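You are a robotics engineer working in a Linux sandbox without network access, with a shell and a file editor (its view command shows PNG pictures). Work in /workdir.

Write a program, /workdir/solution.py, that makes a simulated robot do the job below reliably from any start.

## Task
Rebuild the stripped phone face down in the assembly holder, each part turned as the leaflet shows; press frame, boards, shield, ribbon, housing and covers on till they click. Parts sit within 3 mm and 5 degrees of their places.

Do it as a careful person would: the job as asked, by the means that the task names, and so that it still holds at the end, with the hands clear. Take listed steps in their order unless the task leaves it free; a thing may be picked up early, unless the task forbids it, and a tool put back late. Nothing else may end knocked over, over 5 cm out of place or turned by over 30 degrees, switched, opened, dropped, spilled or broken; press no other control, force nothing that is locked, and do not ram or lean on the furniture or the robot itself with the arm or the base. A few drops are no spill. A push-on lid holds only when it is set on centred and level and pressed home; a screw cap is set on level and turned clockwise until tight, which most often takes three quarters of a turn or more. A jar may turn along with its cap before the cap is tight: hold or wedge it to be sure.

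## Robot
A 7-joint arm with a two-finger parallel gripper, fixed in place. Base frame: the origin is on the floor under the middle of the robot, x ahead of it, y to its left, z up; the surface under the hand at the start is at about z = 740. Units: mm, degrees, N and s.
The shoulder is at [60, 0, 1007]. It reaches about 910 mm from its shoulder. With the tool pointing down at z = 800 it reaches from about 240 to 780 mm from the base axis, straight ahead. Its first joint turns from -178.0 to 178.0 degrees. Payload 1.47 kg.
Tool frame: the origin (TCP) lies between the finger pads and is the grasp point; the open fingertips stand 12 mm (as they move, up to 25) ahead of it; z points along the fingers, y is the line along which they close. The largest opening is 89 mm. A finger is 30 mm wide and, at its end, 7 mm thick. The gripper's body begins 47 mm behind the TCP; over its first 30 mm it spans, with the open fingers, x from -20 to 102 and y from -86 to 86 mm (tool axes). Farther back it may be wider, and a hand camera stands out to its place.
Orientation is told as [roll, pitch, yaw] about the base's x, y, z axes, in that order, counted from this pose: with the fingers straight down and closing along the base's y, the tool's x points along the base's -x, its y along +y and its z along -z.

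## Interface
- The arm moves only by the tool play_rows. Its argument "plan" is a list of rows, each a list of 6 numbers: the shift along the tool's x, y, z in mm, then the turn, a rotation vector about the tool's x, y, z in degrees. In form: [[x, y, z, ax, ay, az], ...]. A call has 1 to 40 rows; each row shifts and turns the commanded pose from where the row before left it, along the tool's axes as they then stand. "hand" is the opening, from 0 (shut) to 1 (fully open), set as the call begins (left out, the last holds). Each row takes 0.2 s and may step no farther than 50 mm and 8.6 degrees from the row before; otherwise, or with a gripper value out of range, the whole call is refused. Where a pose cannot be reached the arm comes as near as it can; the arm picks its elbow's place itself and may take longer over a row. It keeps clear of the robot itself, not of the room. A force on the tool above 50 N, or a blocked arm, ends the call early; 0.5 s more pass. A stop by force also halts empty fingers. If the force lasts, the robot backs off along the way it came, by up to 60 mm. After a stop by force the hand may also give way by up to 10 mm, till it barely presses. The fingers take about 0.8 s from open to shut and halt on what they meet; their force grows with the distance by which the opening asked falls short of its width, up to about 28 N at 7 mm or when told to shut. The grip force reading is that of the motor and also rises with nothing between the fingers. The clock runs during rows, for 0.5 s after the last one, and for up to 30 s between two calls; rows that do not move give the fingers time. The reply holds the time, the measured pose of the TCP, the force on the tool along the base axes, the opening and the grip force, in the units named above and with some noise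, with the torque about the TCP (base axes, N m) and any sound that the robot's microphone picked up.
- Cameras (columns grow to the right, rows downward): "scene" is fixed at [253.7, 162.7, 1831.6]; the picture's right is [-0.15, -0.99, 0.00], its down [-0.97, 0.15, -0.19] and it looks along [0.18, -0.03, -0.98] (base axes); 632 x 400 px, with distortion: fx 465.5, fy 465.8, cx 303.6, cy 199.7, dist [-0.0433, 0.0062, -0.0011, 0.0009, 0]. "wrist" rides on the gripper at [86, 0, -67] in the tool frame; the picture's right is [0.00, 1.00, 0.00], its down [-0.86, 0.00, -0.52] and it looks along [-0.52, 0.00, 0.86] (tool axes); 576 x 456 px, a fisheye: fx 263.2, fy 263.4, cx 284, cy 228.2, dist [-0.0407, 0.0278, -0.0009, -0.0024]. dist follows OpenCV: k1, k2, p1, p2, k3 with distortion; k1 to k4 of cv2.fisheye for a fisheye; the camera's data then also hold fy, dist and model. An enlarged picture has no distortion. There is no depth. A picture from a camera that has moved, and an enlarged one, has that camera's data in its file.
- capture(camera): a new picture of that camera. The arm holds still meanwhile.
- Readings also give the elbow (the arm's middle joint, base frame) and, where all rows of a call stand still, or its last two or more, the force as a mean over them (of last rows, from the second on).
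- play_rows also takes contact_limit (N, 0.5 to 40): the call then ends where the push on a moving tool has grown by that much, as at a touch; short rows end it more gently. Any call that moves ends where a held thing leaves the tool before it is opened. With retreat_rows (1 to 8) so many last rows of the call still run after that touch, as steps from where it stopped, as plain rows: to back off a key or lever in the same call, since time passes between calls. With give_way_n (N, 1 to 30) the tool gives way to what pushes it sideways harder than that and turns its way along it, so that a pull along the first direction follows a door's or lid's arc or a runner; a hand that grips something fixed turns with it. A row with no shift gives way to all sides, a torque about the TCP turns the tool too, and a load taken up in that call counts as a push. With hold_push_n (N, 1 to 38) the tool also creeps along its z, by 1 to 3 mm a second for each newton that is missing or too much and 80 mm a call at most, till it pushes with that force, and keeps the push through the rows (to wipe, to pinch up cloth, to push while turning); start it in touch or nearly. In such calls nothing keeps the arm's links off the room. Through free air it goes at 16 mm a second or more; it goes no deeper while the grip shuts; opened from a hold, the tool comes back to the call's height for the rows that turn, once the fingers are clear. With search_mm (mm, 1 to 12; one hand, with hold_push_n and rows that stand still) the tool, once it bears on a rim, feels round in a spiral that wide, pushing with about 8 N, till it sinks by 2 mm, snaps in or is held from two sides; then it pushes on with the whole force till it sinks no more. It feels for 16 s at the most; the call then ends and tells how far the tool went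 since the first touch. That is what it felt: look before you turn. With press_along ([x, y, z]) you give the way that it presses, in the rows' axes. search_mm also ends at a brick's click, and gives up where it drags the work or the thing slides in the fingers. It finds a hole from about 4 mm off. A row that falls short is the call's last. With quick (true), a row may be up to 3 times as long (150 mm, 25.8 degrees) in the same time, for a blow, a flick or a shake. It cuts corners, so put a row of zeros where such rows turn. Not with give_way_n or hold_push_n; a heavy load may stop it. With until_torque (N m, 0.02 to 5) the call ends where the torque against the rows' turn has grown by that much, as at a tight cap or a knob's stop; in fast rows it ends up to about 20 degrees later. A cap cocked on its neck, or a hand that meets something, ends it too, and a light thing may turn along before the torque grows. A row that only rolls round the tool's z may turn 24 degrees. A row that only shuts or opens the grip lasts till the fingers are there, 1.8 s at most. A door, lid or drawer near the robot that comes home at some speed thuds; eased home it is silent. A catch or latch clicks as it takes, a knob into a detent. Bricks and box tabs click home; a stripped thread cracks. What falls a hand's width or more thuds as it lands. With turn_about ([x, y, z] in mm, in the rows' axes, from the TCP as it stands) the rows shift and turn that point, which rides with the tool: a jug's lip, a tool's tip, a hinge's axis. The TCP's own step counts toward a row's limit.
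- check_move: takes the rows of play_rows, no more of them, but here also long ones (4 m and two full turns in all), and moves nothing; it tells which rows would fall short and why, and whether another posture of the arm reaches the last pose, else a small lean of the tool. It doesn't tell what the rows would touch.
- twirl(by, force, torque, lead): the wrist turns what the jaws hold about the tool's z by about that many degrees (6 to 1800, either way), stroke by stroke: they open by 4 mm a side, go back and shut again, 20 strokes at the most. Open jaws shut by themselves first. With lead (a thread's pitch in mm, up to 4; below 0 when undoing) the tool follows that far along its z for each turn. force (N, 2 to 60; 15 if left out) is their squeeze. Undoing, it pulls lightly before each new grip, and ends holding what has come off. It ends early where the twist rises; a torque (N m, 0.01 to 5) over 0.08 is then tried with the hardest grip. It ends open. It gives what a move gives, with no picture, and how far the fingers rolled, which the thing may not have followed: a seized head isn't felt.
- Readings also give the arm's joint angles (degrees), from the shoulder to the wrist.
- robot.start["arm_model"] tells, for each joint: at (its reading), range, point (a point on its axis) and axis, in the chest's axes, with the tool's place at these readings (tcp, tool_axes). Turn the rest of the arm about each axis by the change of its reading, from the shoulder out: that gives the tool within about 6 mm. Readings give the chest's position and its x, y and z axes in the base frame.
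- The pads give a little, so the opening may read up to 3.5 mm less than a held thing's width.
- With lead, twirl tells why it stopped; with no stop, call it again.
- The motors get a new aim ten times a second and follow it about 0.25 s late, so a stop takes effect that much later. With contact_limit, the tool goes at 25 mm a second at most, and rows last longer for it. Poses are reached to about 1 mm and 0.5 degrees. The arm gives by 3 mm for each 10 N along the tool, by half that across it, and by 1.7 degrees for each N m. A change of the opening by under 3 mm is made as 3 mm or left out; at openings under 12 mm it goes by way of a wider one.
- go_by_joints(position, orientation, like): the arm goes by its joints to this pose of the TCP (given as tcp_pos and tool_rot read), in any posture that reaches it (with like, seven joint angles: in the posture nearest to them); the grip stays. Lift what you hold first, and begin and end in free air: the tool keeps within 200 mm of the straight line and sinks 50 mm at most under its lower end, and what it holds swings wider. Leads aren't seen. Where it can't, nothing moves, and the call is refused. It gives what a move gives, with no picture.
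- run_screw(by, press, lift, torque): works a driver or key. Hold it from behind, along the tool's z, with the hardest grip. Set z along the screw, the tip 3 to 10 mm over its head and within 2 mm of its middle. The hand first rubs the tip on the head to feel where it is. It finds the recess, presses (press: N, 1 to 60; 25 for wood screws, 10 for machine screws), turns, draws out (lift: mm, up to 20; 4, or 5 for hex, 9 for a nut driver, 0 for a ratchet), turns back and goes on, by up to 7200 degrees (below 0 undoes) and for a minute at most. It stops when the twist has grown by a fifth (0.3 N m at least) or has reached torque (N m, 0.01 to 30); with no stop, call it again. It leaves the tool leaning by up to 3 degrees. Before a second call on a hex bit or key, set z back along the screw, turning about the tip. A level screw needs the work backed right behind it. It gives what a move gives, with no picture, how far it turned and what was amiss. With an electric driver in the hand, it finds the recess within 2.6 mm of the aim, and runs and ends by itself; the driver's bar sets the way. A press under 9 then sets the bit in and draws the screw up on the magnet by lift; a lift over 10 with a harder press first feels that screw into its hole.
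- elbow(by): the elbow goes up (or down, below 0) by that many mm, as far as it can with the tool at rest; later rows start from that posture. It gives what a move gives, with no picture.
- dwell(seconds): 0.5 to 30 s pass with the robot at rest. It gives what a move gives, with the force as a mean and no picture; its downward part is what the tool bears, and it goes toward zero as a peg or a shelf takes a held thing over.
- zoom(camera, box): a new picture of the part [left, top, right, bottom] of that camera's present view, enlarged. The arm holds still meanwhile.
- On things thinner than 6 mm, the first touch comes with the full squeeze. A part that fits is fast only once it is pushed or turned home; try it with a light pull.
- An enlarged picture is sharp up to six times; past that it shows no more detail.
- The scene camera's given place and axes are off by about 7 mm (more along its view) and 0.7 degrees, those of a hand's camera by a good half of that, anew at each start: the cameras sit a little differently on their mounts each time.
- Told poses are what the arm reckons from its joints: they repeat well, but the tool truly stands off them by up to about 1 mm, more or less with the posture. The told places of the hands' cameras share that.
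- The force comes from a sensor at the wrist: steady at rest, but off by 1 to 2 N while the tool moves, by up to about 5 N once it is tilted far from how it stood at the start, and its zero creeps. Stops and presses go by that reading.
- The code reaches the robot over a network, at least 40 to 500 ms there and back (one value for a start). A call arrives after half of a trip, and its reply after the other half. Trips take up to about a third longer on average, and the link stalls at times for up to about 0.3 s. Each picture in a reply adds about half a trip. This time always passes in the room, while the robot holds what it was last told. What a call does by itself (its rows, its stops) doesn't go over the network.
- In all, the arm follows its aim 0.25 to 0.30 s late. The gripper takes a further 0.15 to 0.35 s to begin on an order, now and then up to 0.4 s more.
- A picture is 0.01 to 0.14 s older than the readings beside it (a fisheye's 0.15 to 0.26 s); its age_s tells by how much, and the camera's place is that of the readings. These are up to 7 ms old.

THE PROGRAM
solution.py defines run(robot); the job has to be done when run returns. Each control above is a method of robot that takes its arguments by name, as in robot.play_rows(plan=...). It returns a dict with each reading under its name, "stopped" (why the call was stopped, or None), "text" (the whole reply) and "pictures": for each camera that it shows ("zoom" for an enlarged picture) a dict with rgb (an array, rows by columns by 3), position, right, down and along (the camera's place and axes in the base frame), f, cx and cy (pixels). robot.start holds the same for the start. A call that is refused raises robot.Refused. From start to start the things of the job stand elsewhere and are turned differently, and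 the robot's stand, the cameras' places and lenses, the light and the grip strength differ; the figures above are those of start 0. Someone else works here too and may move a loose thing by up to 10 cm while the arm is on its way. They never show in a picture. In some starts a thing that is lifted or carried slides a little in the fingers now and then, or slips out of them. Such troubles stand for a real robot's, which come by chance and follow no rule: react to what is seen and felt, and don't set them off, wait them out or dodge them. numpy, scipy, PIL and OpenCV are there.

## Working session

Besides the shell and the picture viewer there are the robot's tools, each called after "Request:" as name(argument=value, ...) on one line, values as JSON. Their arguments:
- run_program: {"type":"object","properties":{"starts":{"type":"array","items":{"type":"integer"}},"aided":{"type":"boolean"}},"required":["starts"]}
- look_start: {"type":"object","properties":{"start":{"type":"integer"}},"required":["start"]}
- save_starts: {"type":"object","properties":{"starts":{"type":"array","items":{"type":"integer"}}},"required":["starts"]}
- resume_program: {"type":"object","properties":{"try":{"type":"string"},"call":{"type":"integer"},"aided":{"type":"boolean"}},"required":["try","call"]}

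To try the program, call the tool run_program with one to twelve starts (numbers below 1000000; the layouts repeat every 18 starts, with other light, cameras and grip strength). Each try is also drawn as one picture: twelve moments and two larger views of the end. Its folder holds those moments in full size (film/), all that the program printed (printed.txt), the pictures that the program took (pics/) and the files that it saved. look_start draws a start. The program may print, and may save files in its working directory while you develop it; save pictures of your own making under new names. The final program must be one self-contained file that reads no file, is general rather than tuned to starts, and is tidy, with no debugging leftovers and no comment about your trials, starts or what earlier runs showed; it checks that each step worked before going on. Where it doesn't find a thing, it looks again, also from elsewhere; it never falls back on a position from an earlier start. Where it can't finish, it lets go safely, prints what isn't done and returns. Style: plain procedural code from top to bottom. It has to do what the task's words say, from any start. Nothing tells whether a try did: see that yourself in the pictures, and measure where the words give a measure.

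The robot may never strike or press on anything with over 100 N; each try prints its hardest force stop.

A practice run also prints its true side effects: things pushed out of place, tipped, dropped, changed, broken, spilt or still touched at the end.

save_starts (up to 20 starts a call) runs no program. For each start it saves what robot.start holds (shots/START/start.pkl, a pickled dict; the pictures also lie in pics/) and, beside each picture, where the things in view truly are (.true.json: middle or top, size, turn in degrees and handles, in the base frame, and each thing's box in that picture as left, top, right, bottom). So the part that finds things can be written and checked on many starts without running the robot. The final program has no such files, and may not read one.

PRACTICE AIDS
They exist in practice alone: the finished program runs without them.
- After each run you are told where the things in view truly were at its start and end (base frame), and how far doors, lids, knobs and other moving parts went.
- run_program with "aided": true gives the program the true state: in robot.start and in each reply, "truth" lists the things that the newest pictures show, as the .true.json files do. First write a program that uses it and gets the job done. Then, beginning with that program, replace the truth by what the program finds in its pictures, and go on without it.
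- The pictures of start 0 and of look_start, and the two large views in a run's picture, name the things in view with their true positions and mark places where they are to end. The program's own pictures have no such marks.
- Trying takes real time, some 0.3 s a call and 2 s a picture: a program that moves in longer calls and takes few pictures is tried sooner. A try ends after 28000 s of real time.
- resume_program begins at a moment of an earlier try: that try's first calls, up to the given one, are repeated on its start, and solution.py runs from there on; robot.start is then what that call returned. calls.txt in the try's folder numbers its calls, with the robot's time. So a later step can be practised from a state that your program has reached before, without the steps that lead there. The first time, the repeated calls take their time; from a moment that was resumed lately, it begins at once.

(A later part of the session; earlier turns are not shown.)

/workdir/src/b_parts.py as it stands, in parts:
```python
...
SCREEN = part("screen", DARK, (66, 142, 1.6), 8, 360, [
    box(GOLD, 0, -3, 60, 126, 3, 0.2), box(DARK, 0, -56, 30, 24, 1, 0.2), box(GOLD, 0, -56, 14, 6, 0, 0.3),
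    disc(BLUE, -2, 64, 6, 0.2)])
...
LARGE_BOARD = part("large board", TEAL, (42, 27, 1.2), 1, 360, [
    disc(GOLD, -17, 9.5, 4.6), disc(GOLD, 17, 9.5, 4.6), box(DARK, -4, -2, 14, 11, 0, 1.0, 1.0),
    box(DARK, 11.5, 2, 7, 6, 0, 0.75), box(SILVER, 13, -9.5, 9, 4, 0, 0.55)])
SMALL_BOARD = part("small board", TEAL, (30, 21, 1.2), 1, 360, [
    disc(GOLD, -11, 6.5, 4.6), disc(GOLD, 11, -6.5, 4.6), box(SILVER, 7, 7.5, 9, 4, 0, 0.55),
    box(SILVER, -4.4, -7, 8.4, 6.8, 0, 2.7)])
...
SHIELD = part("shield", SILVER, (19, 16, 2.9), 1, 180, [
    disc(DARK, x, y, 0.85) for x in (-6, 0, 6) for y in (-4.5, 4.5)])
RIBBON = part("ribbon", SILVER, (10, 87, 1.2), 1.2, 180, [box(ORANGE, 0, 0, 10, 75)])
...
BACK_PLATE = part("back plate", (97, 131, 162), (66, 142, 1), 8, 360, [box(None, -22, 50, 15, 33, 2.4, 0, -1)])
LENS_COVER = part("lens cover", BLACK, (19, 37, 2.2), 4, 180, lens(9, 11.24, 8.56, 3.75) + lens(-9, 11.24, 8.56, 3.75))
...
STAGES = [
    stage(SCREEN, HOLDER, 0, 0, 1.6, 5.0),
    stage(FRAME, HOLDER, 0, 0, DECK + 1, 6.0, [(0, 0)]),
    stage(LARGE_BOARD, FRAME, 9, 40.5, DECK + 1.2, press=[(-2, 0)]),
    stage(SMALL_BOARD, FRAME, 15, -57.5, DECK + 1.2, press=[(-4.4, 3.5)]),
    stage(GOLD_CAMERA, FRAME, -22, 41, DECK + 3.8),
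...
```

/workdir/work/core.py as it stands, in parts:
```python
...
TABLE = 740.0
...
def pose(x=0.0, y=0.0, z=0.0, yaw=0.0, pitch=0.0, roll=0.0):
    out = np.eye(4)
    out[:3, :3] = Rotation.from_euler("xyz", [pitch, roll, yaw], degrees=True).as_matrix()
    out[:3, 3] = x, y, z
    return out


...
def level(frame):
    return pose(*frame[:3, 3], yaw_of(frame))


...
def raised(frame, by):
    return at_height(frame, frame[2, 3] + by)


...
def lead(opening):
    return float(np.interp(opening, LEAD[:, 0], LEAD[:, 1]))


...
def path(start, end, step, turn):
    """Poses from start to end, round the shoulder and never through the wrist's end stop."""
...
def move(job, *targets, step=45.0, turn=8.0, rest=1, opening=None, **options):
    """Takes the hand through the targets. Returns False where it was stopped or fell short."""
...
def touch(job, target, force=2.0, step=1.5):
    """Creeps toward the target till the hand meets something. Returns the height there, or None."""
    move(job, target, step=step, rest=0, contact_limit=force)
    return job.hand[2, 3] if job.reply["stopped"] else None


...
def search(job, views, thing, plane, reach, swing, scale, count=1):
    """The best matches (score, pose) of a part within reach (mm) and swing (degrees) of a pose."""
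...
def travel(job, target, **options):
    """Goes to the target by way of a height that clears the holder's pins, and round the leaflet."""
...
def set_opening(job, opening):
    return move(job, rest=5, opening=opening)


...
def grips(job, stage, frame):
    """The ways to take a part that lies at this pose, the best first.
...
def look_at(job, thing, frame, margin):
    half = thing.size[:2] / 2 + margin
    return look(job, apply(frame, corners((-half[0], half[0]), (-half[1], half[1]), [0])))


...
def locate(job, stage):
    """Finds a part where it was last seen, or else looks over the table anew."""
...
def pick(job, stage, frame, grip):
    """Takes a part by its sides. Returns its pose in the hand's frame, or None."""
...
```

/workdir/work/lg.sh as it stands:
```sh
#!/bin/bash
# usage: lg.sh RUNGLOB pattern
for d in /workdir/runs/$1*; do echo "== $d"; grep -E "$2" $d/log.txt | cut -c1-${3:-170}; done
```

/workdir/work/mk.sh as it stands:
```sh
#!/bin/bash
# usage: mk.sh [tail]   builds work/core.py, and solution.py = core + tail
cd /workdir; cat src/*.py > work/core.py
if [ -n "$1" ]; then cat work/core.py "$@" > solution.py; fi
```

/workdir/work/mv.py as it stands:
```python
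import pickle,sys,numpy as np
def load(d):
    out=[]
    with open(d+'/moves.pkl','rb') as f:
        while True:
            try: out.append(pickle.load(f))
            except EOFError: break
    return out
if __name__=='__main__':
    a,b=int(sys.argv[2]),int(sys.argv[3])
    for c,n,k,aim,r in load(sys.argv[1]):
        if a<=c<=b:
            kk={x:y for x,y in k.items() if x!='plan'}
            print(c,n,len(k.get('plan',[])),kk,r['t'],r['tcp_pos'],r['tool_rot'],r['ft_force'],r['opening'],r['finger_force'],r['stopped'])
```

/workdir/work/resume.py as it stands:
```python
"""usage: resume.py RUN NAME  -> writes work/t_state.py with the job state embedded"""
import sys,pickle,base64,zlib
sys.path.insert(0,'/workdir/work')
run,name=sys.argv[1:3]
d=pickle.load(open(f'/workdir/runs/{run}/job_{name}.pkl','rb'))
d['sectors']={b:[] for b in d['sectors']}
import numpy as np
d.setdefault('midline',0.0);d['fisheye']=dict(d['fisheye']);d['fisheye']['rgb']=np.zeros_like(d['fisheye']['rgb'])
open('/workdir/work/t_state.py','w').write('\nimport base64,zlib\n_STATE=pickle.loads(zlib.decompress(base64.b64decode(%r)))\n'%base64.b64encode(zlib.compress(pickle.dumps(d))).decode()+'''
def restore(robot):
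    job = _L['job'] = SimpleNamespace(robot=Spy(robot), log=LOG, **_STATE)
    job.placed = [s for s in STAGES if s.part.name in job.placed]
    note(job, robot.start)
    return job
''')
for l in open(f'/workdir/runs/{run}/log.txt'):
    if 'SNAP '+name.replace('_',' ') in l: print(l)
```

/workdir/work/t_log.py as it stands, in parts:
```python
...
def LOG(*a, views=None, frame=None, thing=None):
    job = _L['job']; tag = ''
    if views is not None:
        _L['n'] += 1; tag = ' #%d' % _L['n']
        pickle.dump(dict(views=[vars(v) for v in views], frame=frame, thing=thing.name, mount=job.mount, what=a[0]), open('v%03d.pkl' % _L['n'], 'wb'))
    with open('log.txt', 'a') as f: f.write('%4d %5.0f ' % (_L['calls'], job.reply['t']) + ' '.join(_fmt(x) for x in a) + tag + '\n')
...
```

Request:
run_program(starts=[1,3,4,5,6,7,8,9,10,11,12,13])

```text
start 1: the program ran to its end; ended at 1005 s after 541 calls; force stops 0; side effects: none; picture: runs/025_start1/film.png
truly, at the start (base frame, mm): copper backed screen middle [530.0, 261.0, 754.0], turned -94.0 degrees; large camera module middle [437.0, 166.0, 756.0], turned -76.0 degrees; gold camera module middle [447.0, 124.0, 756.0], turned -76.0 degrees; blue selfie camera middle [376.0, -27.0, 753.0], turned -85.0 degrees; red ear speaker middle [406.0, 114.0, 755.0], turned -76.0 degrees; round vibration motor middle [355.0, 147.0, 755.0], turned -76.0 degrees; black loudspeaker middle [314.0, 137.0, 756.0], turned -76.0 degrees; yellow headphone jack middle [365.0, 104.0, 756.0], turned -76.0 degrees; white pouch battery middle [379.0, -163.0, 755.0], turned -77.0 degrees; pocketed middle frame middle [537.0, 361.0, 756.0], turned -94.0 degrees; large teal circuit board middle [513.0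, -114.0, 754.0], turned -77.0 degrees; small teal port board middle [464.0, -125.0, 755.0], turned -77.0 degrees; silver shield can middle [325.0, 94.0, 754.0], turned -76.0 degrees; orange ribbon link middle [501.0, -162.0, 753.0], turned -77.0 degrees; black inner housing middle [467.0, -274.0, 752.0], turned -96.0 degrees; steel blue back plate middle [457.0, -373.0, 754.0], turned -96.0 degrees
truly, at the end (base frame, mm): copper backed screen middle [447.0, -25.0, 759.0], turned -90.0 degrees; pocketed middle frame middle [447.0, -25.0, 763.0], turned -90.0 degrees; black inner housing middle [447.0, -25.0, 767.0], turned -90.0 degrees; steel blue back plate middle [447.0, -25.0, 770.0], turned -90.0 degrees; twin lens cover middle [497.0, -3.0, 771.0], turned -90.0 degrees; circuit rest middle [439.0, -149.0, 746.0], turned -77.0 degrees; phone rebuild leaflet middle [706.0, -47.0, 873.0], turned -95.0 degrees; small parts rest middle [360.0, 125.0, 746.0], turned -76.0 degrees; wide parts rest middle [533.0, 311.0, 746.0], turned -94.0 degrees; wide parts rest middle [462.0, -323.0, 746.0], turned -96.0 degrees

start 3: the program ran to its end; ended at 1142 s after 621 calls; force stops 0; side effects: none; picture: runs/025_start3/film.png
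truly, at the start (base frame, mm): copper backed screen middle [218.0, 535.0, 754.0], turned -36.0 degrees; large camera module middle [319.0, 507.0, 756.0], turned -43.0 degrees; gold camera module middle [351.0, 477.0, 756.0], turned -43.0 degrees; blue selfie camera middle [198.0, 563.0, 757.0], turned -96.0 degrees; red ear speaker middle [322.0, 446.0, 755.0], turned -43.0 degrees; round vibration motor middle [262.0, 446.0, 755.0], turned -43.0 degrees; black loudspeaker middle [233.0, 415.0, 756.0], turned -43.0 degrees; yellow headphone jack middle [294.0, 416.0, 756.0], turned -43.0 degrees; white pouch battery middle [441.0, 218.0, 755.0], turned -41.0 degrees; pocketed middle frame middle [137.0, 594.0, 756.0], turned -36.0 degrees; large teal circuit board middle [520.0, 336.0, 754.0], turned -41.0 degrees; small teal port board middle [487.0, 299.0, 755.0], turned -41.0 degrees; silver shield can middle [265.0, 385.0, 754.0], turned -43.0 degrees; orange ribbon link middle [539.0, 291.0, 753.0], turned -41.0 degrees; black inner housing middle [544.0, 154.0, 752.0], turned -34.0 degrees; steel blue back plate middle [627.0, 98.0, 754.0], turned -34.0 degrees
truly, at the end (base frame, mm): copper backed screen middle [405.0, 369.0, 759.0], turned -45.0 degrees; large camera module middle [319.0, 507.0, 756.0], turned -43.0 degrees; pocketed middle frame middle [405.0, 369.0, 763.0], turned -45.0 degrees; orange ribbon link middle [464.0, 318.0, 746.0], turned 136.0 degrees; black inner housing middle [405.0, 369.0, 767.0], turned -45.0 degrees; steel blue back plate middle [405.0, 369.0, 770.0], turned -45.0 degrees; twin lens cover middle [425.0, 420.0, 771.0], turned -45.0 degrees; small parts rest middle [278.0, 431.0, 746.0], turned -43.0 degrees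; circuit rest middle [481.0, 264.0, 746.0], turned -41.0 degrees; phone rebuild leaflet middle [662.0, 466.0, 873.0], turned -39.0 degrees; wide parts rest middle [177.0, 565.0, 746.0], turned -36.0 degrees; wide parts rest middle [585.0, 126.0, 746.0], turned -34.0 degrees

start 4: the program ran to its end; ended at 308 s after 158 calls; force stops 0; side effects: none; picture: runs/025_start4/film.png
truly, at the start (base frame, mm): copper backed screen middle [323.0, 609.0, 754.0], turned -29.0 degrees; large camera module middle [353.0, 487.0, 756.0], turned -31.0 degrees; gold camera module middle [390.0, 464.0, 756.0], turned -31.0 degrees; red ear speaker middle [369.0, 428.0, 755.0], turned -31.0 degrees; black loudspeaker middle [287.0, 379.0, 756.0], turned -31.0 degrees; yellow headphone jack middle [347.0, 392.0, 756.0], turned -31.0 degrees; white pouch battery middle [471.0, 199.0, 755.0], turned -47.0 degrees; pocketed middle frame middle [236.0, 657.0, 756.0], turned -29.0 degrees; large teal circuit board middle [562.0, 308.0, 754.0], turned -47.0 degrees; small teal port board middle [526.0, 274.0, 755.0], turned -47.0 degrees; silver shield can middle [325.0, 356.0, 754.0], turned -31.0 degrees; orange ribbon link middle [576.0, 261.0, 753.0], turned -47.0 degrees; black inner housing middle [661.0, 158.0, 752.0], turned -70.0 degrees; steel blue back plate middle [694.0, 64.0, 754.0], turned -70.0 degrees; twin lens cover middle [282.0, 328.0, 755.0], turned -31.0 degrees; small parts rest middle [328.0, 403.0, 746.0], turned -31.0 degrees
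truly, at the end (base frame, mm): copper backed screen middle [440.0, 334.0, 759.0], turned -45.0 degrees; large camera module middle [353.0, 487.0, 756.0], turned -31.0 degrees; red ear speaker middle [369.0, 428.0, 755.0], turned -31.0 degrees; round vibration motor middle [309.0, 415.0, 755.0], turned -31.0 degrees; black loudspeaker middle [287.0, 379.0, 756.0], turned -31.0 degrees; yellow headphone jack middle [347.0, 392.0, 756.0], turned -31.0 degrees; white pouch battery middle [471.0, 199.0, 755.0], turned -47.0 degrees; pocketed middle frame middle [440.0, 333.0, 767.0], turned -45.0 degrees; large teal circuit board middle [562.0, 308.0, 754.0], turned -47.0 degrees; small teal port board middle [526.0, 274.0, 755.0], turned -47.0 degrees; silver shield can middle [325.0, 356.0, 754.0], turned -31.0 degrees; orange ribbon link middle [576.0, 261.0, 753.0], turned -47.0 degrees; black inner housing middle [661.0, 158.0, 752.0], turned -70.0 degrees; steel blue back plate middle [694.0, 64.0, 754.0], turned -70.0 degrees; wide parts rest middle [280.0, 633.0, 746.0], turned -29.0 degrees; small parts rest middle [328.0, 403.0, 746.0], turned -31.0 degrees

start 5: the program ran to its end; ended at 1071 s after 581 calls; force stops 1, the hardest at 52 N; side effects: none; picture: runs/025_start5/film.png
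truly, at the start (base frame, mm): copper backed screen middle [275.0, 466.0, 754.0], turned -48.0 degrees; large camera module middle [402.0, 461.0, 756.0], turned -46.0 degrees; gold camera module middle [433.0, 430.0, 756.0], turned -46.0 degrees; red ear speaker middle [403.0, 400.0, 755.0], turned -46.0 degrees; round vibration motor middle [342.0, 403.0, 755.0], turned -46.0 degrees; black loudspeaker middle [312.0, 373.0, 756.0], turned -46.0 degrees; yellow headphone jack middle [373.0, 371.0, 756.0], turned -46.0 degrees; white pouch battery middle [570.0, 178.0, 755.0], turned -36.0 degrees; pocketed middle frame middle [208.0, 540.0, 756.0], turned -48.0 degrees; large teal circuit board middle [639.0, 302.0, 754.0], turned -36.0 degrees; small teal port board middle [609.0, 262.0, 755.0], turned -36.0 degrees; silver shield can middle [342.0, 342.0, 754.0], turned -46.0 degrees; orange ribbon link middle [661.0, 259.0, 753.0], turned -36.0 degrees; black inner housing middle [720.0, 166.0, 752.0], turned -36.0 degrees; steel blue back plate middle [801.0, 108.0, 754.0], turned -36.0 degrees; twin lens cover middle [294.0, 325.0, 755.0], turned -46.0 degrees
truly, at the end (base frame, mm): copper backed screen middle [511.0, 334.0, 759.0], turned -45.0 degrees; blue selfie camera middle [477.0, 434.0, 743.0], turned 2.0 degrees; pocketed middle frame middle [511.0, 334.0, 763.0], turned -45.0 degrees; black inner housing middle [511.0, 334.0, 767.0], turned -45.0 degrees; steel blue back plate middle [511.0, 334.0, 770.0], turned -45.0 degrees; twin lens cover middle [531.0, 385.0, 771.0], turned -44.0 degrees; circuit rest middle [606.0, 227.0, 746.0], turned -36.0 degrees; small parts rest middle [357.0, 387.0, 746.0], turned -46.0 degrees; phone rebuild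 leaflet middle [624.0, 567.0, 873.0], turned -48.0 degrees; wide parts rest middle [241.0, 503.0, 746.0], turned -48.0 degrees; wide parts rest middle [761.0, 137.0, 746.0], turned -36.0 degrees

start 6: the program ran to its end; ended at 1310 s after 601 calls; force stops 0; side effects: none; picture: runs/025_start6/film.png
truly, at the start (base frame, mm): copper backed screen middle [268.0, 609.0, 754.0], turned -46.0 degrees; large camera module middle [334.0, 512.0, 756.0], turned -56.0 degrees; gold camera module middle [358.0, 476.0, 756.0], turned -56.0 degrees; blue selfie camera middle [175.0, 469.0, 743.0], turned 46.0 degrees; red ear speaker middle [323.0, 452.0, 755.0], turned -56.0 degrees; black loudspeaker middle [229.0, 443.0, 756.0], turned -56.0 degrees; white pouch battery middle [501.0, 243.0, 755.0], turned -27.0 degrees; pocketed middle frame middle [198.0, 681.0, 756.0], turned -46.0 degrees; large teal circuit board middle [548.0, 377.0, 754.0], turned -27.0 degrees; small teal port board middle [526.0, 332.0, 755.0], turned -27.0 degrees; silver shield can middle [253.0, 406.0, 754.0], turned -56.0 degrees; orange ribbon link middle [578.0, 337.0, 753.0], turned -27.0 degrees; black inner housing middle [645.0, 228.0, 752.0], turned -49.0 degrees; steel blue back plate middle [711.0, 153.0, 754.0], turned -49.0 degrees; twin lens cover middle [202.0, 399.0, 755.0], turned -56.0 degrees; small parts rest middle [276.0, 448.0, 746.0], turned -56.0 degrees
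truly, at the end (base frame, mm): copper backed screen middle [440.0, 405.0, 759.0], turned -45.0 degrees; large camera module middle [334.0, 513.0, 756.0], turned -56.0 degrees; black loudspeaker middle [308.0, 407.0, 743.0], turned -162.0 degrees; pocketed middle frame middle [440.0, 405.0, 763.0], turned -45.0 degrees; black inner housing middle [440.0, 405.0, 767.0], turned -46.0 degrees; steel blue back plate middle [440.0, 405.0, 770.0], turned -45.0 degrees; twin lens cover middle [460.0, 456.0, 771.0], turned -45.0 degrees; circuit rest middle [528.0, 297.0, 747.0], turned -27.0 degrees; phone rebuild leaflet middle [585.0, 613.0, 873.0], turned -40.0 degrees; small parts rest middle [276.0, 448.0, 746.0], turned -56.0 degrees; wide parts rest middle [233.0, 645.0, 746.0], turned -46.0 degrees; wide parts rest middle [678.0, 190.0, 746.0], turned -49.0 degrees

start 7: the program ran to its end; ended at 1082 s after 577 calls; force stops 0; side effects: none; picture: runs/025_start7/film.png
truly, at the start (base frame, mm): copper backed screen middle [470.0, 291.0, 754.0], turned -100.0 degrees; large camera module middle [544.0, 186.0, 756.0], turned -83.0 degrees; gold camera module middle [550.0, 143.0, 756.0], turned -83.0 degrees; blue selfie camera middle [459.0, 270.0, 757.0], turned 84.0 degrees; red ear speaker middle [508.0, 138.0, 755.0], turned -83.0 degrees; black loudspeaker middle [419.0, 172.0, 756.0], turned -83.0 degrees; yellow headphone jack middle [466.0, 133.0, 756.0], turned -83.0 degrees; white pouch battery middle [361.0, -65.0, 755.0], turned -114.0 degrees; pocketed middle frame middle [488.0, 389.0, 756.0], turned -100.0 degrees; large teal circuit board middle [497.0, -106.0, 754.0], turned -114.0 degrees; small teal port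 board middle [452.0, -86.0, 755.0], turned -114.0 degrees; silver shield can middle [424.0, 128.0, 754.0], turned -83.0 degrees; orange ribbon link middle [459.0, -137.0, 753.0], turned -114.0 degrees; black inner housing middle [450.0, -250.0, 752.0], turned -74.0 degrees; steel blue back plate middle [477.0, -347.0, 754.0], turned -74.0 degrees; twin lens cover middle [376.0, 144.0, 755.0], turned -83.0 degrees
truly, at the end (base frame, mm): copper backed screen middle [497.0, 25.0, 759.0], turned -90.0 degrees; pocketed middle frame middle [497.0, 25.0, 763.0], turned -90.0 degrees; black inner housing middle [497.0, 25.0, 767.0], turned -90.0 degrees; steel blue back plate middle [497.0, 25.0, 770.0], turned -90.0 degrees; twin lens cover middle [547.0, 47.0, 771.0], turned -90.0 degrees; small parts rest middle [464.0, 155.0, 747.0], turned -83.0 degrees; circuit rest middle [417.0, -90.0, 746.0], turned -114.0 degrees; phone rebuild leaflet middle [789.0, 54.0, 873.0], turned -101.0 degrees; wide parts rest middle [479.0, 340.0, 746.0], turned -100.0 degrees; wide parts rest middle [464.0, -299.0, 746.0], turned -74.0 degrees

start 8: the program ran to its end; ended at 337 s after 142 calls; force stops 0; side effects: none; picture: runs/025_start8/film.png
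truly, at the start (base frame, mm): copper backed screen middle [553.0, 304.0, 754.0], turned -90.0 degrees; large camera module middle [430.0, 205.0, 756.0], turned -63.0 degrees; gold camera module middle [450.0, 165.0, 756.0], turned -63.0 degrees; red ear speaker middle [412.0, 147.0, 755.0], turned -63.0 degrees; round vibration motor middle [355.0, 167.0, 755.0], turned -63.0 degrees; black loudspeaker middle [318.0, 149.0, 756.0], turned -63.0 degrees; yellow headphone jack middle [375.0, 128.0, 756.0], turned -63.0 degrees; white pouch battery middle [348.0, -114.0, 755.0], turned -85.0 degrees; pocketed middle frame middle [554.0, 404.0, 756.0], turned -90.0 degrees; large teal circuit board middle [487.0, -84.0, 754.0], turned -85.0 degrees; small teal port board middle [437.0, -88.0, 755.0], turned -85.0 degrees; silver shield can middle [337.0, 109.0, 754.0], turned -63.0 degrees; orange ribbon link middle [469.0, -129.0, 753.0], turned -85.0 degrees; black inner housing middle [484.0, -261.0, 752.0], turned -105.0 degrees; steel blue back plate middle [458.0, -357.0, 754.0], turned -105.0 degrees; twin lens cover middle [286.0, 108.0, 755.0], turned -63.0 degrees
truly, at the end (base frame, mm): large camera module middle [430.0, 205.0, 756.0], turned -63.0 degrees; gold camera module middle [450.0, 165.0, 756.0], turned -63.0 degrees; red ear speaker middle [412.0, 147.0, 755.0], turned -63.0 degrees; black loudspeaker middle [318.0, 149.0, 756.0], turned -63.0 degrees; yellow headphone jack middle [375.0, 128.0, 756.0], turned -63.0 degrees; white pouch battery middle [348.0, -114.0, 755.0], turned -85.0 degrees; pocketed middle frame middle [447.0, 25.0, 766.0], turned -90.0 degrees; silver shield can middle [337.0, 109.0, 754.0], turned -63.0 degrees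; black inner housing middle [484.0, -261.0, 752.0], turned -105.0 degrees; steel blue back plate middle [458.0, -357.0, 754.0], turned -105.0 degrees; twin lens cover middle [286.0, 108.0, 755.0], turned -63.0 degrees; wide parts rest middle [554.0, 354.0, 746.0], turned -90.0 degrees; red dust blower middle [527.0, 565.0, 784.0], turned -90.0 degrees; purple tin lid middle [449.0, 565.0, 745.0], turned -90.0 degrees; orange pump cap middle [522.0, 640.0, 754.0], turned -90.0 degrees; silver polish tin middle [372.0, 565.0, 755.0], turned -90.0 degrees

start 9: the program ran to its end; ended at 1250 s after 667 calls; force stops 0; side effects: none; picture: runs/025_start9/film.png
truly, at the start (base frame, mm): copper backed screen middle [115.0, 602.0, 754.0], turned -67.0 degrees; large camera module middle [229.0, 572.0, 756.0], turned -44.0 degrees; gold camera module middle [260.0, 541.0, 756.0], turned -44.0 degrees; red ear speaker middle [231.0, 511.0, 755.0], turned -44.0 degrees; black loudspeaker middle [141.0, 481.0, 756.0], turned -44.0 degrees; yellow headphone jack middle [202.0, 481.0, 756.0], turned -44.0 degrees; white pouch battery middle [369.0, 258.0, 755.0], turned -48.0 degrees; pocketed middle frame middle [76.0, 694.0, 756.0], turned -67.0 degrees; large teal circuit board middle [462.0, 366.0, 754.0], turned -48.0 degrees; small teal port board middle [424.0, 332.0, 755.0], turned -48.0 degrees; silver shield can middle [173.0, 450.0, 754.0], turned -44.0 degrees; orange ribbon link middle [475.0, 318.0, 753.0], turned -48.0 degrees; black inner housing middle [570.0, 284.0, 752.0], turned -41.0 degrees; steel blue back plate middle [646.0, 218.0, 754.0], turned -41.0 degrees; twin lens cover middle [125.0, 433.0, 755.0], turned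 -44.0 degrees; small parts rest middle [186.0, 496.0, 746.0], turned -44.0 degrees
truly, at the end (base frame, mm): copper backed screen middle [334.0, 440.0, 759.0], turned -45.0 degrees; blue selfie camera middle [445.0, 441.0, 744.0], turned 20.0 degrees; pocketed middle frame middle [334.0, 440.0, 763.0], turned -45.0 degrees; black inner housing middle [334.0, 440.0, 767.0], turned -45.0 degrees; steel blue back plate middle [334.0, 440.0, 770.0], turned -45.0 degrees; twin lens cover middle [354.0, 491.0, 771.0], turned -45.0 degrees; small parts rest middle [186.0, 496.0, 746.0], turned -44.0 degrees; circuit rest middle [414.0, 299.0, 747.0], turned -48.0 degrees; phone rebuild leaflet middle [519.0, 680.0, 873.0], turned -51.0 degrees; wide parts rest middle [95.0, 648.0, 746.0], turned -67.0 degrees; wide parts rest middle [608.0, 251.0, 746.0], turned -41.0 degrees

start 10: the program ran to its end; ended at 998 s after 566 calls; force stops 0; side effects: none; picture: runs/025_start10/film.png
truly, at the start (base frame, mm): copper backed screen middle [171.0, 606.0, 754.0], turned -35.0 degrees; large camera module middle [288.0, 526.0, 756.0], turned -46.0 degrees; gold camera module middle [318.0, 495.0, 756.0], turned -46.0 degrees; red ear speaker middle [288.0, 465.0, 755.0], turned -46.0 degrees; black loudspeaker middle [197.0, 439.0, 756.0], turned -46.0 degrees; yellow headphone jack middle [258.0, 436.0, 756.0], turned -46.0 degrees; white pouch battery middle [357.0, 211.0, 755.0], turned -67.0 degrees; pocketed middle frame middle [90.0, 664.0, 756.0], turned -35.0 degrees; large teal circuit board middle [480.0, 283.0, 754.0], turned -67.0 degrees; small teal port board middle [434.0, 263.0, 755.0], turned -67.0 degrees; silver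 shield can middle [228.0, 407.0, 754.0], turned -46.0 degrees; orange ribbon link middle [477.0, 234.0, 753.0], turned -67.0 degrees; black inner housing middle [584.0, 209.0, 752.0], turned -41.0 degrees; steel blue back plate middle [658.0, 143.0, 754.0], turned -41.0 degrees; twin lens cover middle [179.0, 391.0, 755.0], turned -46.0 degrees; small parts rest middle [243.0, 452.0, 746.0], turned -46.0 degrees
truly, at the end (base frame, mm): copper backed screen middle [369.0, 405.0, 759.0], turned -45.0 degrees; large camera module middle [288.0, 526.0, 756.0], turned -46.0 degrees; white pouch battery middle [363.0, 398.0, 764.0], turned -45.0 degrees; pocketed middle frame middle [369.0, 405.0, 763.0], turned -45.0 degrees; orange ribbon link middle [378.0, 383.0, 767.0], turned -45.0 degrees; black inner housing middle [369.0, 405.0, 767.0], turned -45.0 degrees; steel blue back plate middle [620.0, 204.0, 751.0], turned -39.0 degrees; twin lens cover middle [180.0, 391.0, 755.0], turned -47.0 degrees; wide parts rest middle [621.0, 176.0, 746.0], turned -41.0 degrees; circuit rest middle [413.0, 235.0, 746.0], turned -67.0 degrees

start 11: the program ran to its end; ended at 1210 s after 600 calls; force stops 0; side effects: none; picture: runs/025_start11/film.png
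truly, at the start (base frame, mm): copper backed screen middle [569.0, 329.0, 754.0], turned -92.0 degrees; large camera module middle [576.0, 214.0, 756.0], turned -95.0 degrees; gold camera module middle [573.0, 170.0, 756.0], turned -95.0 degrees; red ear speaker middle [531.0, 173.0, 755.0], turned -95.0 degrees; black loudspeaker middle [451.0, 224.0, 756.0], turned -95.0 degrees; yellow headphone jack middle [489.0, 176.0, 756.0], turned -95.0 degrees; white pouch battery middle [426.0, -46.0, 755.0], turned -94.0 degrees; pocketed middle frame middle [572.0, 429.0, 756.0], turned -92.0 degrees; large teal circuit board middle [568.0, -39.0, 754.0], turned -94.0 degrees; small teal port board middle [518.0, -35.0, 755.0], turned -94.0 degrees; silver shield can middle [447.0, 180.0, 754.0], turned -95.0 degrees; orange ribbon link middle [543.0, -81.0, 753.0], turned -94.0 degrees; black inner housing middle [370.0, -172.0, 752.0], turned -86.0 degrees; steel blue back plate middle [377.0, -272.0, 754.0], turned -86.0 degrees; twin lens cover middle [403.0, 205.0, 755.0], turned -95.0 degrees; yellow port brush middle [347.0, 615.0, 770.0], turned -90.0 degrees
truly, at the end (base frame, mm): copper backed screen middle [497.0, 76.0, 759.0], turned -90.0 degrees; pocketed middle frame middle [497.0, 76.0, 763.0], turned -90.0 degrees; black inner housing middle [497.0, 76.0, 767.0], turned -90.0 degrees; steel blue back plate middle [497.0, 76.0, 770.0], turned -90.0 degrees; twin lens cover middle [547.0, 98.0, 771.0], turned -90.0 degrees; small parts rest middle [491.0, 198.0, 746.0], turned -95.0 degrees; circuit rest middle [487.0, -50.0, 746.0], turned -94.0 degrees; phone rebuild leaflet middle [751.0, 31.0, 873.0], turned -91.0 degrees; wide parts rest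 middle [571.0, 379.0, 746.0], turned -92.0 degrees; wide parts rest middle [374.0, -222.0, 746.0], turned -86.0 degrees

start 12: the program ran to its end; ended at 1106 s after 590 calls; force stops 1, the hardest at 52 N; side effects: none; picture: runs/025_start12/film.png
truly, at the start (base frame, mm): copper backed screen middle [385.0, 610.0, 754.0], turned -10.0 degrees; large camera module middle [491.0, 537.0, 756.0], turned -43.0 degrees; gold camera module middle [523.0, 508.0, 756.0], turned -43.0 degrees; red ear speaker middle [495.0, 477.0, 755.0], turned -43.0 degrees; black loudspeaker middle [406.0, 445.0, 756.0], turned -43.0 degrees; yellow headphone jack middle [466.0, 446.0, 756.0], turned -43.0 degrees; white pouch battery middle [563.0, 206.0, 755.0], turned -51.0 degrees; pocketed middle frame middle [287.0, 626.0, 756.0], turned -10.0 degrees; large teal circuit board middle [661.0, 309.0, 754.0], turned -51.0 degrees; small teal port board middle [622.0, 278.0, 755.0], turned -51.0 degrees; silver shield can middle [438.0, 415.0, 754.0], turned -43.0 degrees; orange ribbon link middle [672.0, 261.0, 753.0], turned -51.0 degrees; black inner housing middle [689.0, 118.0, 752.0], turned -65.0 degrees; steel blue back plate middle [730.0, 27.0, 754.0], turned -65.0 degrees; twin lens cover middle [391.0, 396.0, 755.0], turned -43.0 degrees; circuit rest middle [610.0, 245.0, 746.0], turned -51.0 degrees
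truly, at the end (base frame, mm): copper backed screen middle [546.0, 369.0, 759.0], turned -45.0 degrees; blue selfie camera middle [672.0, 381.0, 743.0], turned 1.0 degrees; pocketed middle frame middle [546.0, 369.0, 763.0], turned -45.0 degrees; black inner housing middle [546.0, 369.0, 767.0], turned -45.0 degrees; steel blue back plate middle [546.0, 369.0, 770.0], turned -45.0 degrees; twin lens cover middle [566.0, 420.0, 771.0], turned -45.0 degrees; small parts rest middle [450.0, 461.0, 746.0], turned -43.0 degrees; circuit rest middle [610.0, 245.0, 746.0], turned -51.0 degrees; phone rebuild leaflet middle [764.0, 500.0, 873.0], turned -51.0 degrees; wide parts rest middle [336.0, 618.0, 746.0], turned -10.0 degrees; wide parts rest middle [709.0, 73.0, 746.0], turned -65.0 degrees

start 13: the program ran to its end; ended at 1201 s after 623 calls; force stops 0; side effects: none; picture: runs/025_start13/film.png
truly, at the start (base frame, mm): copper backed screen middle [173.0, 560.0, 754.0], turned -49.0 degrees; large camera module middle [293.0, 531.0, 756.0], turned -43.0 degrees; gold camera module middle [325.0, 501.0, 756.0], turned -43.0 degrees; blue selfie camera middle [395.0, 457.0, 743.0], turned 152.0 degrees; red ear speaker middle [297.0, 470.0, 755.0], turned -43.0 degrees; round vibration motor middle [236.0, 469.0, 755.0], turned -43.0 degrees; black loudspeaker middle [207.0, 439.0, 756.0], turned -43.0 degrees; yellow headphone jack middle [268.0, 439.0, 756.0], turned -43.0 degrees; white pouch battery middle [422.0, 176.0, 755.0], turned -45.0 degrees; pocketed middle frame middle [107.0, 636.0, 756.0], turned -49.0 degrees; large teal circuit board middle [509.0, 288.0, 754.0], turned -45.0 degrees; small teal port board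 middle [474.0, 253.0, 755.0], turned -45.0 degrees; silver shield can middle [240.0, 409.0, 754.0], turned -43.0 degrees; orange ribbon link middle [524.0, 242.0, 753.0], turned -45.0 degrees; black inner housing middle [543.0, 120.0, 752.0], turned -47.0 degrees; steel blue back plate middle [611.0, 47.0, 754.0], turned -47.0 degrees
truly, at the end (base frame, mm): copper backed screen middle [404.0, 370.0, 759.0], turned -45.0 degrees; large camera module middle [293.0, 531.0, 756.0], turned -43.0 degrees; blue selfie camera middle [394.0, 455.0, 743.0], turned 153.0 degrees; pocketed middle frame middle [404.0, 370.0, 763.0], turned -45.0 degrees; black inner housing middle [405.0, 370.0, 767.0], turned -45.0 degrees; steel blue back plate middle [405.0, 370.0, 770.0], turned -45.0 degrees; twin lens cover middle [425.0, 420.0, 771.0], turned -45.0 degrees; small parts rest middle [252.0, 454.0, 746.0], turned -43.0 degrees; circuit rest middle [465.0, 219.0, 746.0], turned -45.0 degrees; phone rebuild leaflet middle [585.0, 581.0, 873.0], turned -35.0 degrees; wide parts rest middle [140.0, 598.0, 746.0], turned -49.0 degrees; wide parts rest middle [577.0, 83.0, 746.0], turned -47.0 degrees
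```

```bash
cd /workdir; work/lg.sh 025 "FAIL|LOST|CLICK.*False|TEXT.*(stopped|short)| stray|aside" 175 | sed -e 's/Traceback.*Trouble//' -e 's/; the commanded pose is now the measured one//' | awk '{ if ($3=="FAIL") print $1,$2,$3,substr($0,length($0)-60); else print }'; grep -h FAIL runs/025*/log.txt | awk '{print substr($0,length($0)-70)}'
```

```text
== /workdir/runs/025_start1
  34    83 stray (376.24 -28.34 755.56 | -84.94 | -0.0 -0.0) (2.19 -71.21 5.57 | 5.04 | -0.1 -0.1) True
34 83 FAIL snapshot(job, 'strays')     ~~~~~~~~~~~~^^^^^   File "solutio
250 476 FAIL 91, in install     raise Trouble("no grip for " + name) <run_
== /workdir/runs/025_start10
  39    85 stray (171.69 424.83 750.16 | -69.82 | 0.0 0.0) (-152.99 -125.64 0.17 | -24.61 | -0.0 -0.1) False
  39    85 SNAP strays
208 390 FAIL 091, in install     raise Trouble("no grip for " + name) <run
 506   908 TEXT ['stopped in row 7: the held thing left the tool']
 506   909 LOST back plate (604.64 225.57 807.07 | -42.20 | -0.1 -0.3) (657.78 143.12 754.93 | -41.67 | 0.1 -0.1) (368.46 404.73 770.66 | -45.27 | -0.0 -0.0)
566 998 FAIL  locate     raise Trouble(f"the {name} wasn't found") <run_pa
== /workdir/runs/025_start11
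  39    96 stray (306.88 17.10 744.56 | -108.98 | 0.0 -0.0) (58.61 -189.75 -5.03 | -19.08 | -0.0 -0.0) False
  39    96 SNAP strays
== /workdir/runs/025_start12
  39    88 stray (673.46 380.70 745.04 | -89.02 | 0.0 0.0) (80.96 98.22 -4.73 | -44.00 | 0.0 0.0) False
  39    88 SNAP strays
272 512 FAIL 91, in install     raise Trouble("no grip for " + name) <run_
 409   747 TEXT ['stopped in row 5: the held thing left the tool']
 500   928 TEXT ['heard: snap', 'stops so far: 1, the hardest at 52 N', 'stopped in row 18: the force on the tool passed its limit at 52 N (the readings are from after the sto
== /workdir/runs/025_start13
  39    90 stray (394.99 456.05 745.46 | -28.15 | -0.0 -0.0) (-68.62 55.47 -4.68 | 16.94 | -0.0 0.0) False
  39    90 SNAP strays
222 437 FAIL 091, in install     raise Trouble("no grip for " + name) <run
309 614 FAIL n.py", line 1101, in install     raise Trouble("lost " + name
== /workdir/runs/025_start3
  39    88 stray (198.71 562.82 760.62 | -5.64 | 0.0 -0.0) (-282.63 -8.37 10.62 | 39.33 | 0.0 -0.0) True
  49   110 aside selfie camera (311.34 275.62 745.00 | -44.96 | 0.0 0.0)
  53   119 stray (311.70 276.39 746.10 | -44.98 | -0.0 0.0) (-0.29 -131.20 -3.98 | -0.02 | -0.0 0.0) False
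  53   119 SNAP strays
248 470 FAIL 091, in install     raise Trouble("no grip for " + name) <run
 477   863 TEXT ['stopped in row 9: the held thing left the tool']
 477   865 LOST ribbon (419.56 335.41 807.29 | -44.50 | 0.2 -0.1) (538.92 290.90 754.79 | -41.09 | -0.0 0.6) (413.58 347.30 767.45 | -44.85 | 0.0 0.0)
520 942 FAIL solution.py", line 1101, in install     raise Trouble("lost "
== /workdir/runs/025_start4
  39    90 stray (325.33 620.45 759.71 | -4.92 | 0.0 -0.0) (-284.02 122.32 9.13 | 39.94 | -0.1 -0.1) True
39 90 FAIL snapshot(job, 'strays')     ~~~~~~~~~~~~^^^^^   File "solutio
158 307 FAIL 9, in locate     raise Trouble(f"the {name} wasn't found") <r
== /workdir/runs/025_start5
  39    85 stray (475.57 434.67 745.40 | -87.36 | 0.0 0.0) (-94.84 47.43 -4.72 | -42.51 | -0.0 0.0) False
  39    85 SNAP strays
287 536 FAIL n.py", line 1101, in install     raise Trouble("lost " + name
 501   915 TEXT ['heard: snap', 'stops so far: 1, the hardest at 52 N', 'stopped in row 15: the force on the tool passed its limit at 52 N (the readings are from after the sto
== /workdir/runs/025_start6
  39   102 stray (174.29 468.26 745.63 | -43.69 | -0.0 0.0) (-232.80 -141.12 -4.89 | 1.19 | -0.1 -0.1) False
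  39   102 SNAP strays
  74   183 LOST frame (438.38 404.22 798.60 | -45.00 | 0.0 -0.2) (197.15 680.26 757.67 | -45.98 | 0.0 0.2) (438.84 403.86 764.36 | -44.88 | 0.0 0.1)
232 511 FAIL 091, in install     raise Trouble("no grip for " + name) <run
 325   699 TEXT ['stopped in row 8: the held thing left the tool']
 325   702 LOST loudspeaker (330.88 400.22 807.70 | -48.60 | -0.1 -0.2) (227.77 441.80 758.41 | -56.22 | -0.0 -0.0) (381.15 374.84 766.79 | -44.94 | 0.0 0.1)
368 794 FAIL ion.py", line 1101, in install     raise Trouble("lost " + na
== /workdir/runs/025_start7
  34    84 stray (458.31 270.19 760.44 | -95.76 | 0.1 -0.0) (-244.48 -39.03 10.43 | -5.61 | -0.1 -0.0) True
  43   103 aside selfie camera (564.49 -66.58 745.00 | -90.15 | 0.0 0.0)
  47   112 stray (564.65 -67.17 745.43 | -89.31 | -6.0 -1.0) (92.59 68.14 -4.98 | 0.84 | -6.1 -1.0) False
  47   112 SNAP strays
== /workdir/runs/025_start8
  34    96 stray (521.31 288.04 759.80 | -115.50 | 0.0 0.0) (-263.01 74.69 10.16 | -25.63 | 0.1 0.1) True
34 96 FAIL snapshot(job, 'strays')     ~~~~~~~~~~~~^^^^^   File "solutio
142 336 FAIL 9, in locate     raise Trouble(f"the {name} wasn't found") <r
== /workdir/runs/025_start9
  39    91 stray (444.77 440.03 743.99 | -37.50 | -0.1 -0.1) (78.67 78.77 -5.46 | 7.50 | -0.2 -0.1) False
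  39    91 SNAP strays
 197   391 TEXT ["out of reach, approached as far as the arm can: row 15 (row 15: the arm would meet the robot's body; short by 6.0 mm and 4.0 degrees)"]
 199   397 TEXT ["out of reach, approached as far as the arm can: row 3 (row 3: the arm would meet the robot's body; short by 4.0 mm and 6.0 degrees)"]
 335   620 TEXT ["out of reach, approached as far as the arm can: row 9 (row 9: the arm would meet the robot's body; short by 14.0 mm and 2.0 degrees)"]
 340   624 TEXT ["out of reach, approached as far as the arm can: row 6 (row 6: the arm would meet the robot's body; short by 10.0 mm and 1.0 degrees)"]
354 652 FAIL 91, in install     raise Trouble("no grip for " + name) <run_
ise Trouble("no grip for stray") <run_path>.Trouble: no grip for stray 
e("no grip for " + name) <run_path>.Trouble: no grip for selfie camera 
le("no grip for " + name) <run_path>.Trouble: no grip for large camera 
 {name} wasn't found") <run_path>.Trouble: the back plate wasn't found 
e("no grip for " + name) <run_path>.Trouble: no grip for selfie camera 
le("no grip for " + name) <run_path>.Trouble: no grip for large camera 
  raise Trouble("lost " + name) <run_path>.Trouble: lost selfie camera 
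le("no grip for " + name) <run_path>.Trouble: no grip for large camera 
tall     raise Trouble("lost " + name) <run_path>.Trouble: lost ribbon 
ise Trouble("no grip for stray") <run_path>.Trouble: no grip for stray 
f"the {name} wasn't found") <run_path>.Trouble: the frame wasn't found 
  raise Trouble("lost " + name) <run_path>.Trouble: lost selfie camera 
le("no grip for " + name) <run_path>.Trouble: no grip for large camera 
    raise Trouble("lost " + name) <run_path>.Trouble: lost loudspeaker 
ise Trouble("no grip for stray") <run_path>.Trouble: no grip for stray 
f"the {name} wasn't found") <run_path>.Trouble: the frame wasn't found 
e("no grip for " + name) <run_path>.Trouble: no grip for selfie camera 
```

```bash
cd /workdir && python3 - <<'EOF'
import sys;sys.path.insert(0,'/workdir/work')
from mv import load
import numpy as np,glob
for d in ['runs/022_start0','runs/024_start0']+sorted(glob.glob('runs/025*')):
    m=load(d)
    for i,(c,n,k,aim,r) in enumerate(m):
        if r['stopped'] and 'left the tool' in r['stopped']:
            print(d,c)
            for c,n,k,aim,r in m[i-2:i+1]:
                print('   ',c,len(k['plan']),r['t'],r['tcp_pos'],r['opening'],r['finger_force'],r['stopped'],r.get('heard'))
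            print('    rows',[round(float(np.linalg.norm(x[:3]))) for x in k['plan']])
EOF
echo; python3 - <<'EOF'
import re,glob
for d in sorted(glob.glob('/workdir/runs/02[45]*')):
    L=[l for l in open(d+'/log.txt') if ' held ' in l and '|' in l]
    prev=None
    for l in L:
        m=re.search(r'held ([a-z ]+) ([\d.]+) ([\d.]+) \((.*?)\)',l);v=[float(x) for x in m[4].replace('|','').split()]
        c=int(l.split()[0])
        if prev and prev[0]==m[1] and c-prev[2]<6:
            dd=[round(a-b,2) for a,b in zip(v,prev[1])]
            if abs(dd[1])>0.25 or abs(dd[0])>.2 or abs(dd[4])>2: print(d[-11:],c,m[1],m[2],m[3],dd,l.split()[-1])
        prev=(m[1],v,c)
EOF
```

```text
runs/022_start0 116
    113 5 862.5 [492.2, 194.8, 778.0] 19.2 28.2 None None
    115 2 864.4 [491.9, 194.8, 786.1] 19.2 28.2 None None
    116 13 865.6 [493.7, 188.8, 812.3] 6.6 0.0 stopped in row 3: the held thing left the tool; the commanded pose is now the measured one None
    rows [26, 0, 8, 18, 26, 26, 26, 18, 8, 0, 3, 0, 0]
runs/024_start0 348
    345 5 733.9 [537.4, 182.6, 780.1] 7.3 28.3 None None
    347 2 735.8 [537.4, 182.6, 788.6] 6.6 28.1 None None
    348 14 738.5 [432.4, 83.2, 807.5] 0.0 21.8 stopped in row 10: the held thing left the tool; the commanded pose is now the measured one None
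    rows [20, 0, 8, 18, 25, 25, 24, 24, 17, 7, 0, 0, 0, 0]
runs/025_start10 506
    503 5 906.1 [659.0, 142.5, 771.1] 65.9 27.6 None None
    505 2 907.5 [658.9, 142.3, 779.0] 65.9 28.4 None None
    506 24 909.4 [605.5, 225.2, 807.0] 54.1 0.1 stopped in row 7: the held thing left the tool; the commanded pose is now the measured one None
    rows [28, 0, 9, 22, 30, 30, 30, 29, 29, 29, 28, 28, 28, 27, 27, 27, 18, 8, 0, 1, 0, 0, 0, 0]
runs/025_start12 409
    407 5 745.3 [577.5, 393.7, 796.8] 19.2 27.8 None None
    408 5 747.0 [577.5, 393.3, 796.4] 19.2 27.3 None None
    409 5 748.7 [577.5, 393.4, 796.6] 8.0 0.1 stopped in row 5: the held thing left the tool; the commanded pose is now the measured one None
    rows [5, 0, 4, 0, 3]
runs/025_start3 477
    474 5 861.2 [539.6, 291.9, 776.0] 9.9 27.9 None None
    476 2 862.6 [539.5, 291.9, 784.9] 9.9 27.6 None None
    477 14 864.9 [418.8, 335.9, 807.3] 0.0 22.4 stopped in row 9: the held thing left the tool; the commanded pose is now the measured one None
    rows [23, 0, 8, 18, 25, 24, 24, 23, 16, 7, 0, 0, 0, 0]
runs/025_start6 325
    322 5 697.3 [232.8, 446.4, 780.2] 16.8 27.9 None None
    324 2 699.3 [233.0, 446.2, 788.3] 16.8 28.1 None None
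    325 14 701.6 [331.4, 400.9, 807.3] 4.8 0.0 stopped in row 8: the held thing left the tool; the commanded pose is now the measured one None
    rows [19, 0, 8, 19, 27, 27, 27, 27, 19, 8, 0, 0, 0, 0]

/025_start6 74 frame 0.26 0.48 [0.87, 2.25, 0.05, -0.39, 0.2, -0.3] #10
```

```bash
cd /workdir && python3 work/resume.py 024_start2 survey && cat > work/t_pinch.py <<'EOF'
def run(robot):
  job = restore(robot); job.midline = 0.18
  try:
    spots = [(525, 172), (560, 240), (570, -20), (300, 60), (300, 330), (570, -170), (540, -330), (290, -20)]
    for thing, xy in zip((SHIELD, LENS_COVER, LARGE_BOARD, RIBBON, SCREEN, SMALL_BOARD, BACK_PLATE), spots):
        stage = [s for s in STAGES if s.part is thing][0]
        frame = locate(job, stage)
        grip = grips(job, stage, level(frame))[0]
        grip.tips = pose(0, 0, -stage.depth)
        held = pick(job, stage, level(frame), grip)
        w = grip.width
        hand = pose(*xy, TABLE + lead(w), -90)
        travel(job, raised(hand, 6))
        z0 = touch(job, raised(hand, -4))
        LOG('DOWN', thing.name, z0 - lead(w), job.reply['ft_force'], held)
        set_opening(job, w + 4)
        for force in (2, 8, 18):
            move(job, raised(hand, 4), rest=4, opening=w + 3.5)
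            z = touch(job, raised(hand, -12), force, 1.0)
            f0 = job.reply['ft_force']
            set_opening(job, max(w - 12, 0))
            LOG('PINCH', thing.name, force, z - z0, f0, job.opening, job.reply['finger_force'], job.reply['ft_force'])
            v = look_at(job, thing, job.hand @ pose(z=-lead(w)), 12); LOG('pic', views=[v], frame=None, thing=thing)
            ok = move(job, raised(job.aim, 15), step=4, rest=3)
            LOG('LIFT', ok, job.opening, job.reply['finger_force'])
            v = look_at(job, thing, job.hand @ pose(z=-lead(w)), 12); LOG('pic', views=[v], frame=None, thing=thing)
            if job.opening > w - 2.5 and job.reply['finger_force'] > 15:
                ok = move(job, job.aim @ pose(40), job.aim, job.aim @ pose(0, 20), job.aim, rest=3)
                LOG('SHAKE', ok, job.opening, job.reply['finger_force'])
                move(job, raised(hand, 3))
                set_opening(job, w + 7)
                break
            set_opening(job, w + 7)
        move(job, raised(job.aim, 30))
  except Exception:
    LOG(traceback.format_exc()[-600:])
EOF
work/mk.sh work/t_log.py work/t_state.py work/t_pinch.py
```

```text
  35    58 SNAP survey
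```

Request:
resume_program(try="024_start2", call=35)

```text
start 2: the program ran to its end; ended at 436 s after 196 calls; force stops 0; side effects: none; picture: runs/026_start2/film.png
truly, at the start (base frame, mm): copper backed screen middle [439.0, 365.0, 754.0], turned -109.0 degrees; large camera module middle [462.0, 228.0, 756.0], turned -94.0 degrees; gold camera module middle [460.0, 184.0, 756.0], turned -94.0 degrees; red ear speaker middle [418.0, 187.0, 755.0], turned -94.0 degrees; round vibration motor middle [379.0, 234.0, 755.0], turned -94.0 degrees; black loudspeaker middle [337.0, 237.0, 756.0], turned -94.0 degrees; yellow headphone jack middle [376.0, 190.0, 756.0], turned -94.0 degrees; white pouch battery middle [362.0, -93.0, 755.0], turned -86.0 degrees; pocketed middle frame middle [470.0, 460.0, 756.0], turned -109.0 degrees; large teal circuit board middle [502.0, -66.0, 754.0], turned -86.0 degrees; small teal port board middle [452.0, -69.0, 755.0], turned -86.0 degrees; silver shield can middle [334.0, 193.0, 754.0], turned -94.0 degrees; orange ribbon link middle [482.0, -112.0, 753.0], turned -86.0 degrees; black inner housing middle [392.0, -209.0, 752.0], turned -82.0 degrees; steel blue back plate middle [406.0, -308.0, 754.0], turned -82.0 degrees; twin lens cover middle [289.0, 218.0, 755.0], turned -94.0 degrees
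truly, at the end (base frame, mm): copper backed screen middle [301.0, 330.0, 744.0], turned -90.0 degrees; large camera module middle [462.0, 228.0, 756.0], turned -94.0 degrees; gold camera module middle [460.0, 184.0, 756.0], turned -94.0 degrees; red ear speaker middle [418.0, 187.0, 755.0], turned -94.0 degrees; black loudspeaker middle [337.0, 237.0, 756.0], turned -94.0 degrees; yellow headphone jack middle [376.0, 190.0, 756.0], turned -94.0 degrees; white pouch battery middle [362.0, -93.0, 755.0], turned -86.0 degrees; pocketed middle frame middle [470.0, 460.0, 756.0], turned -109.0 degrees; large teal circuit board middle [572.0, -19.0, 741.0], turned -89.0 degrees; small teal port board middle [571.0, -170.0, 742.0], turned -88.0 degrees; silver shield can middle [525.0, 171.0, 741.0], turned -89.0 degrees; orange ribbon link middle [302.0, 52.0, 741.0], turned -87.0 degrees; black inner housing middle [392.0, -209.0, 752.0], turned -82.0 degrees; steel blue back plate middle [541.0, -329.0, 743.0], turned -90.0 degrees; twin lens cover middle [561.0, 241.0, 742.0], turned -90.0 degrees; wide parts rest middle [399.0, -259.0, 746.0], turned -82.0 degrees
```

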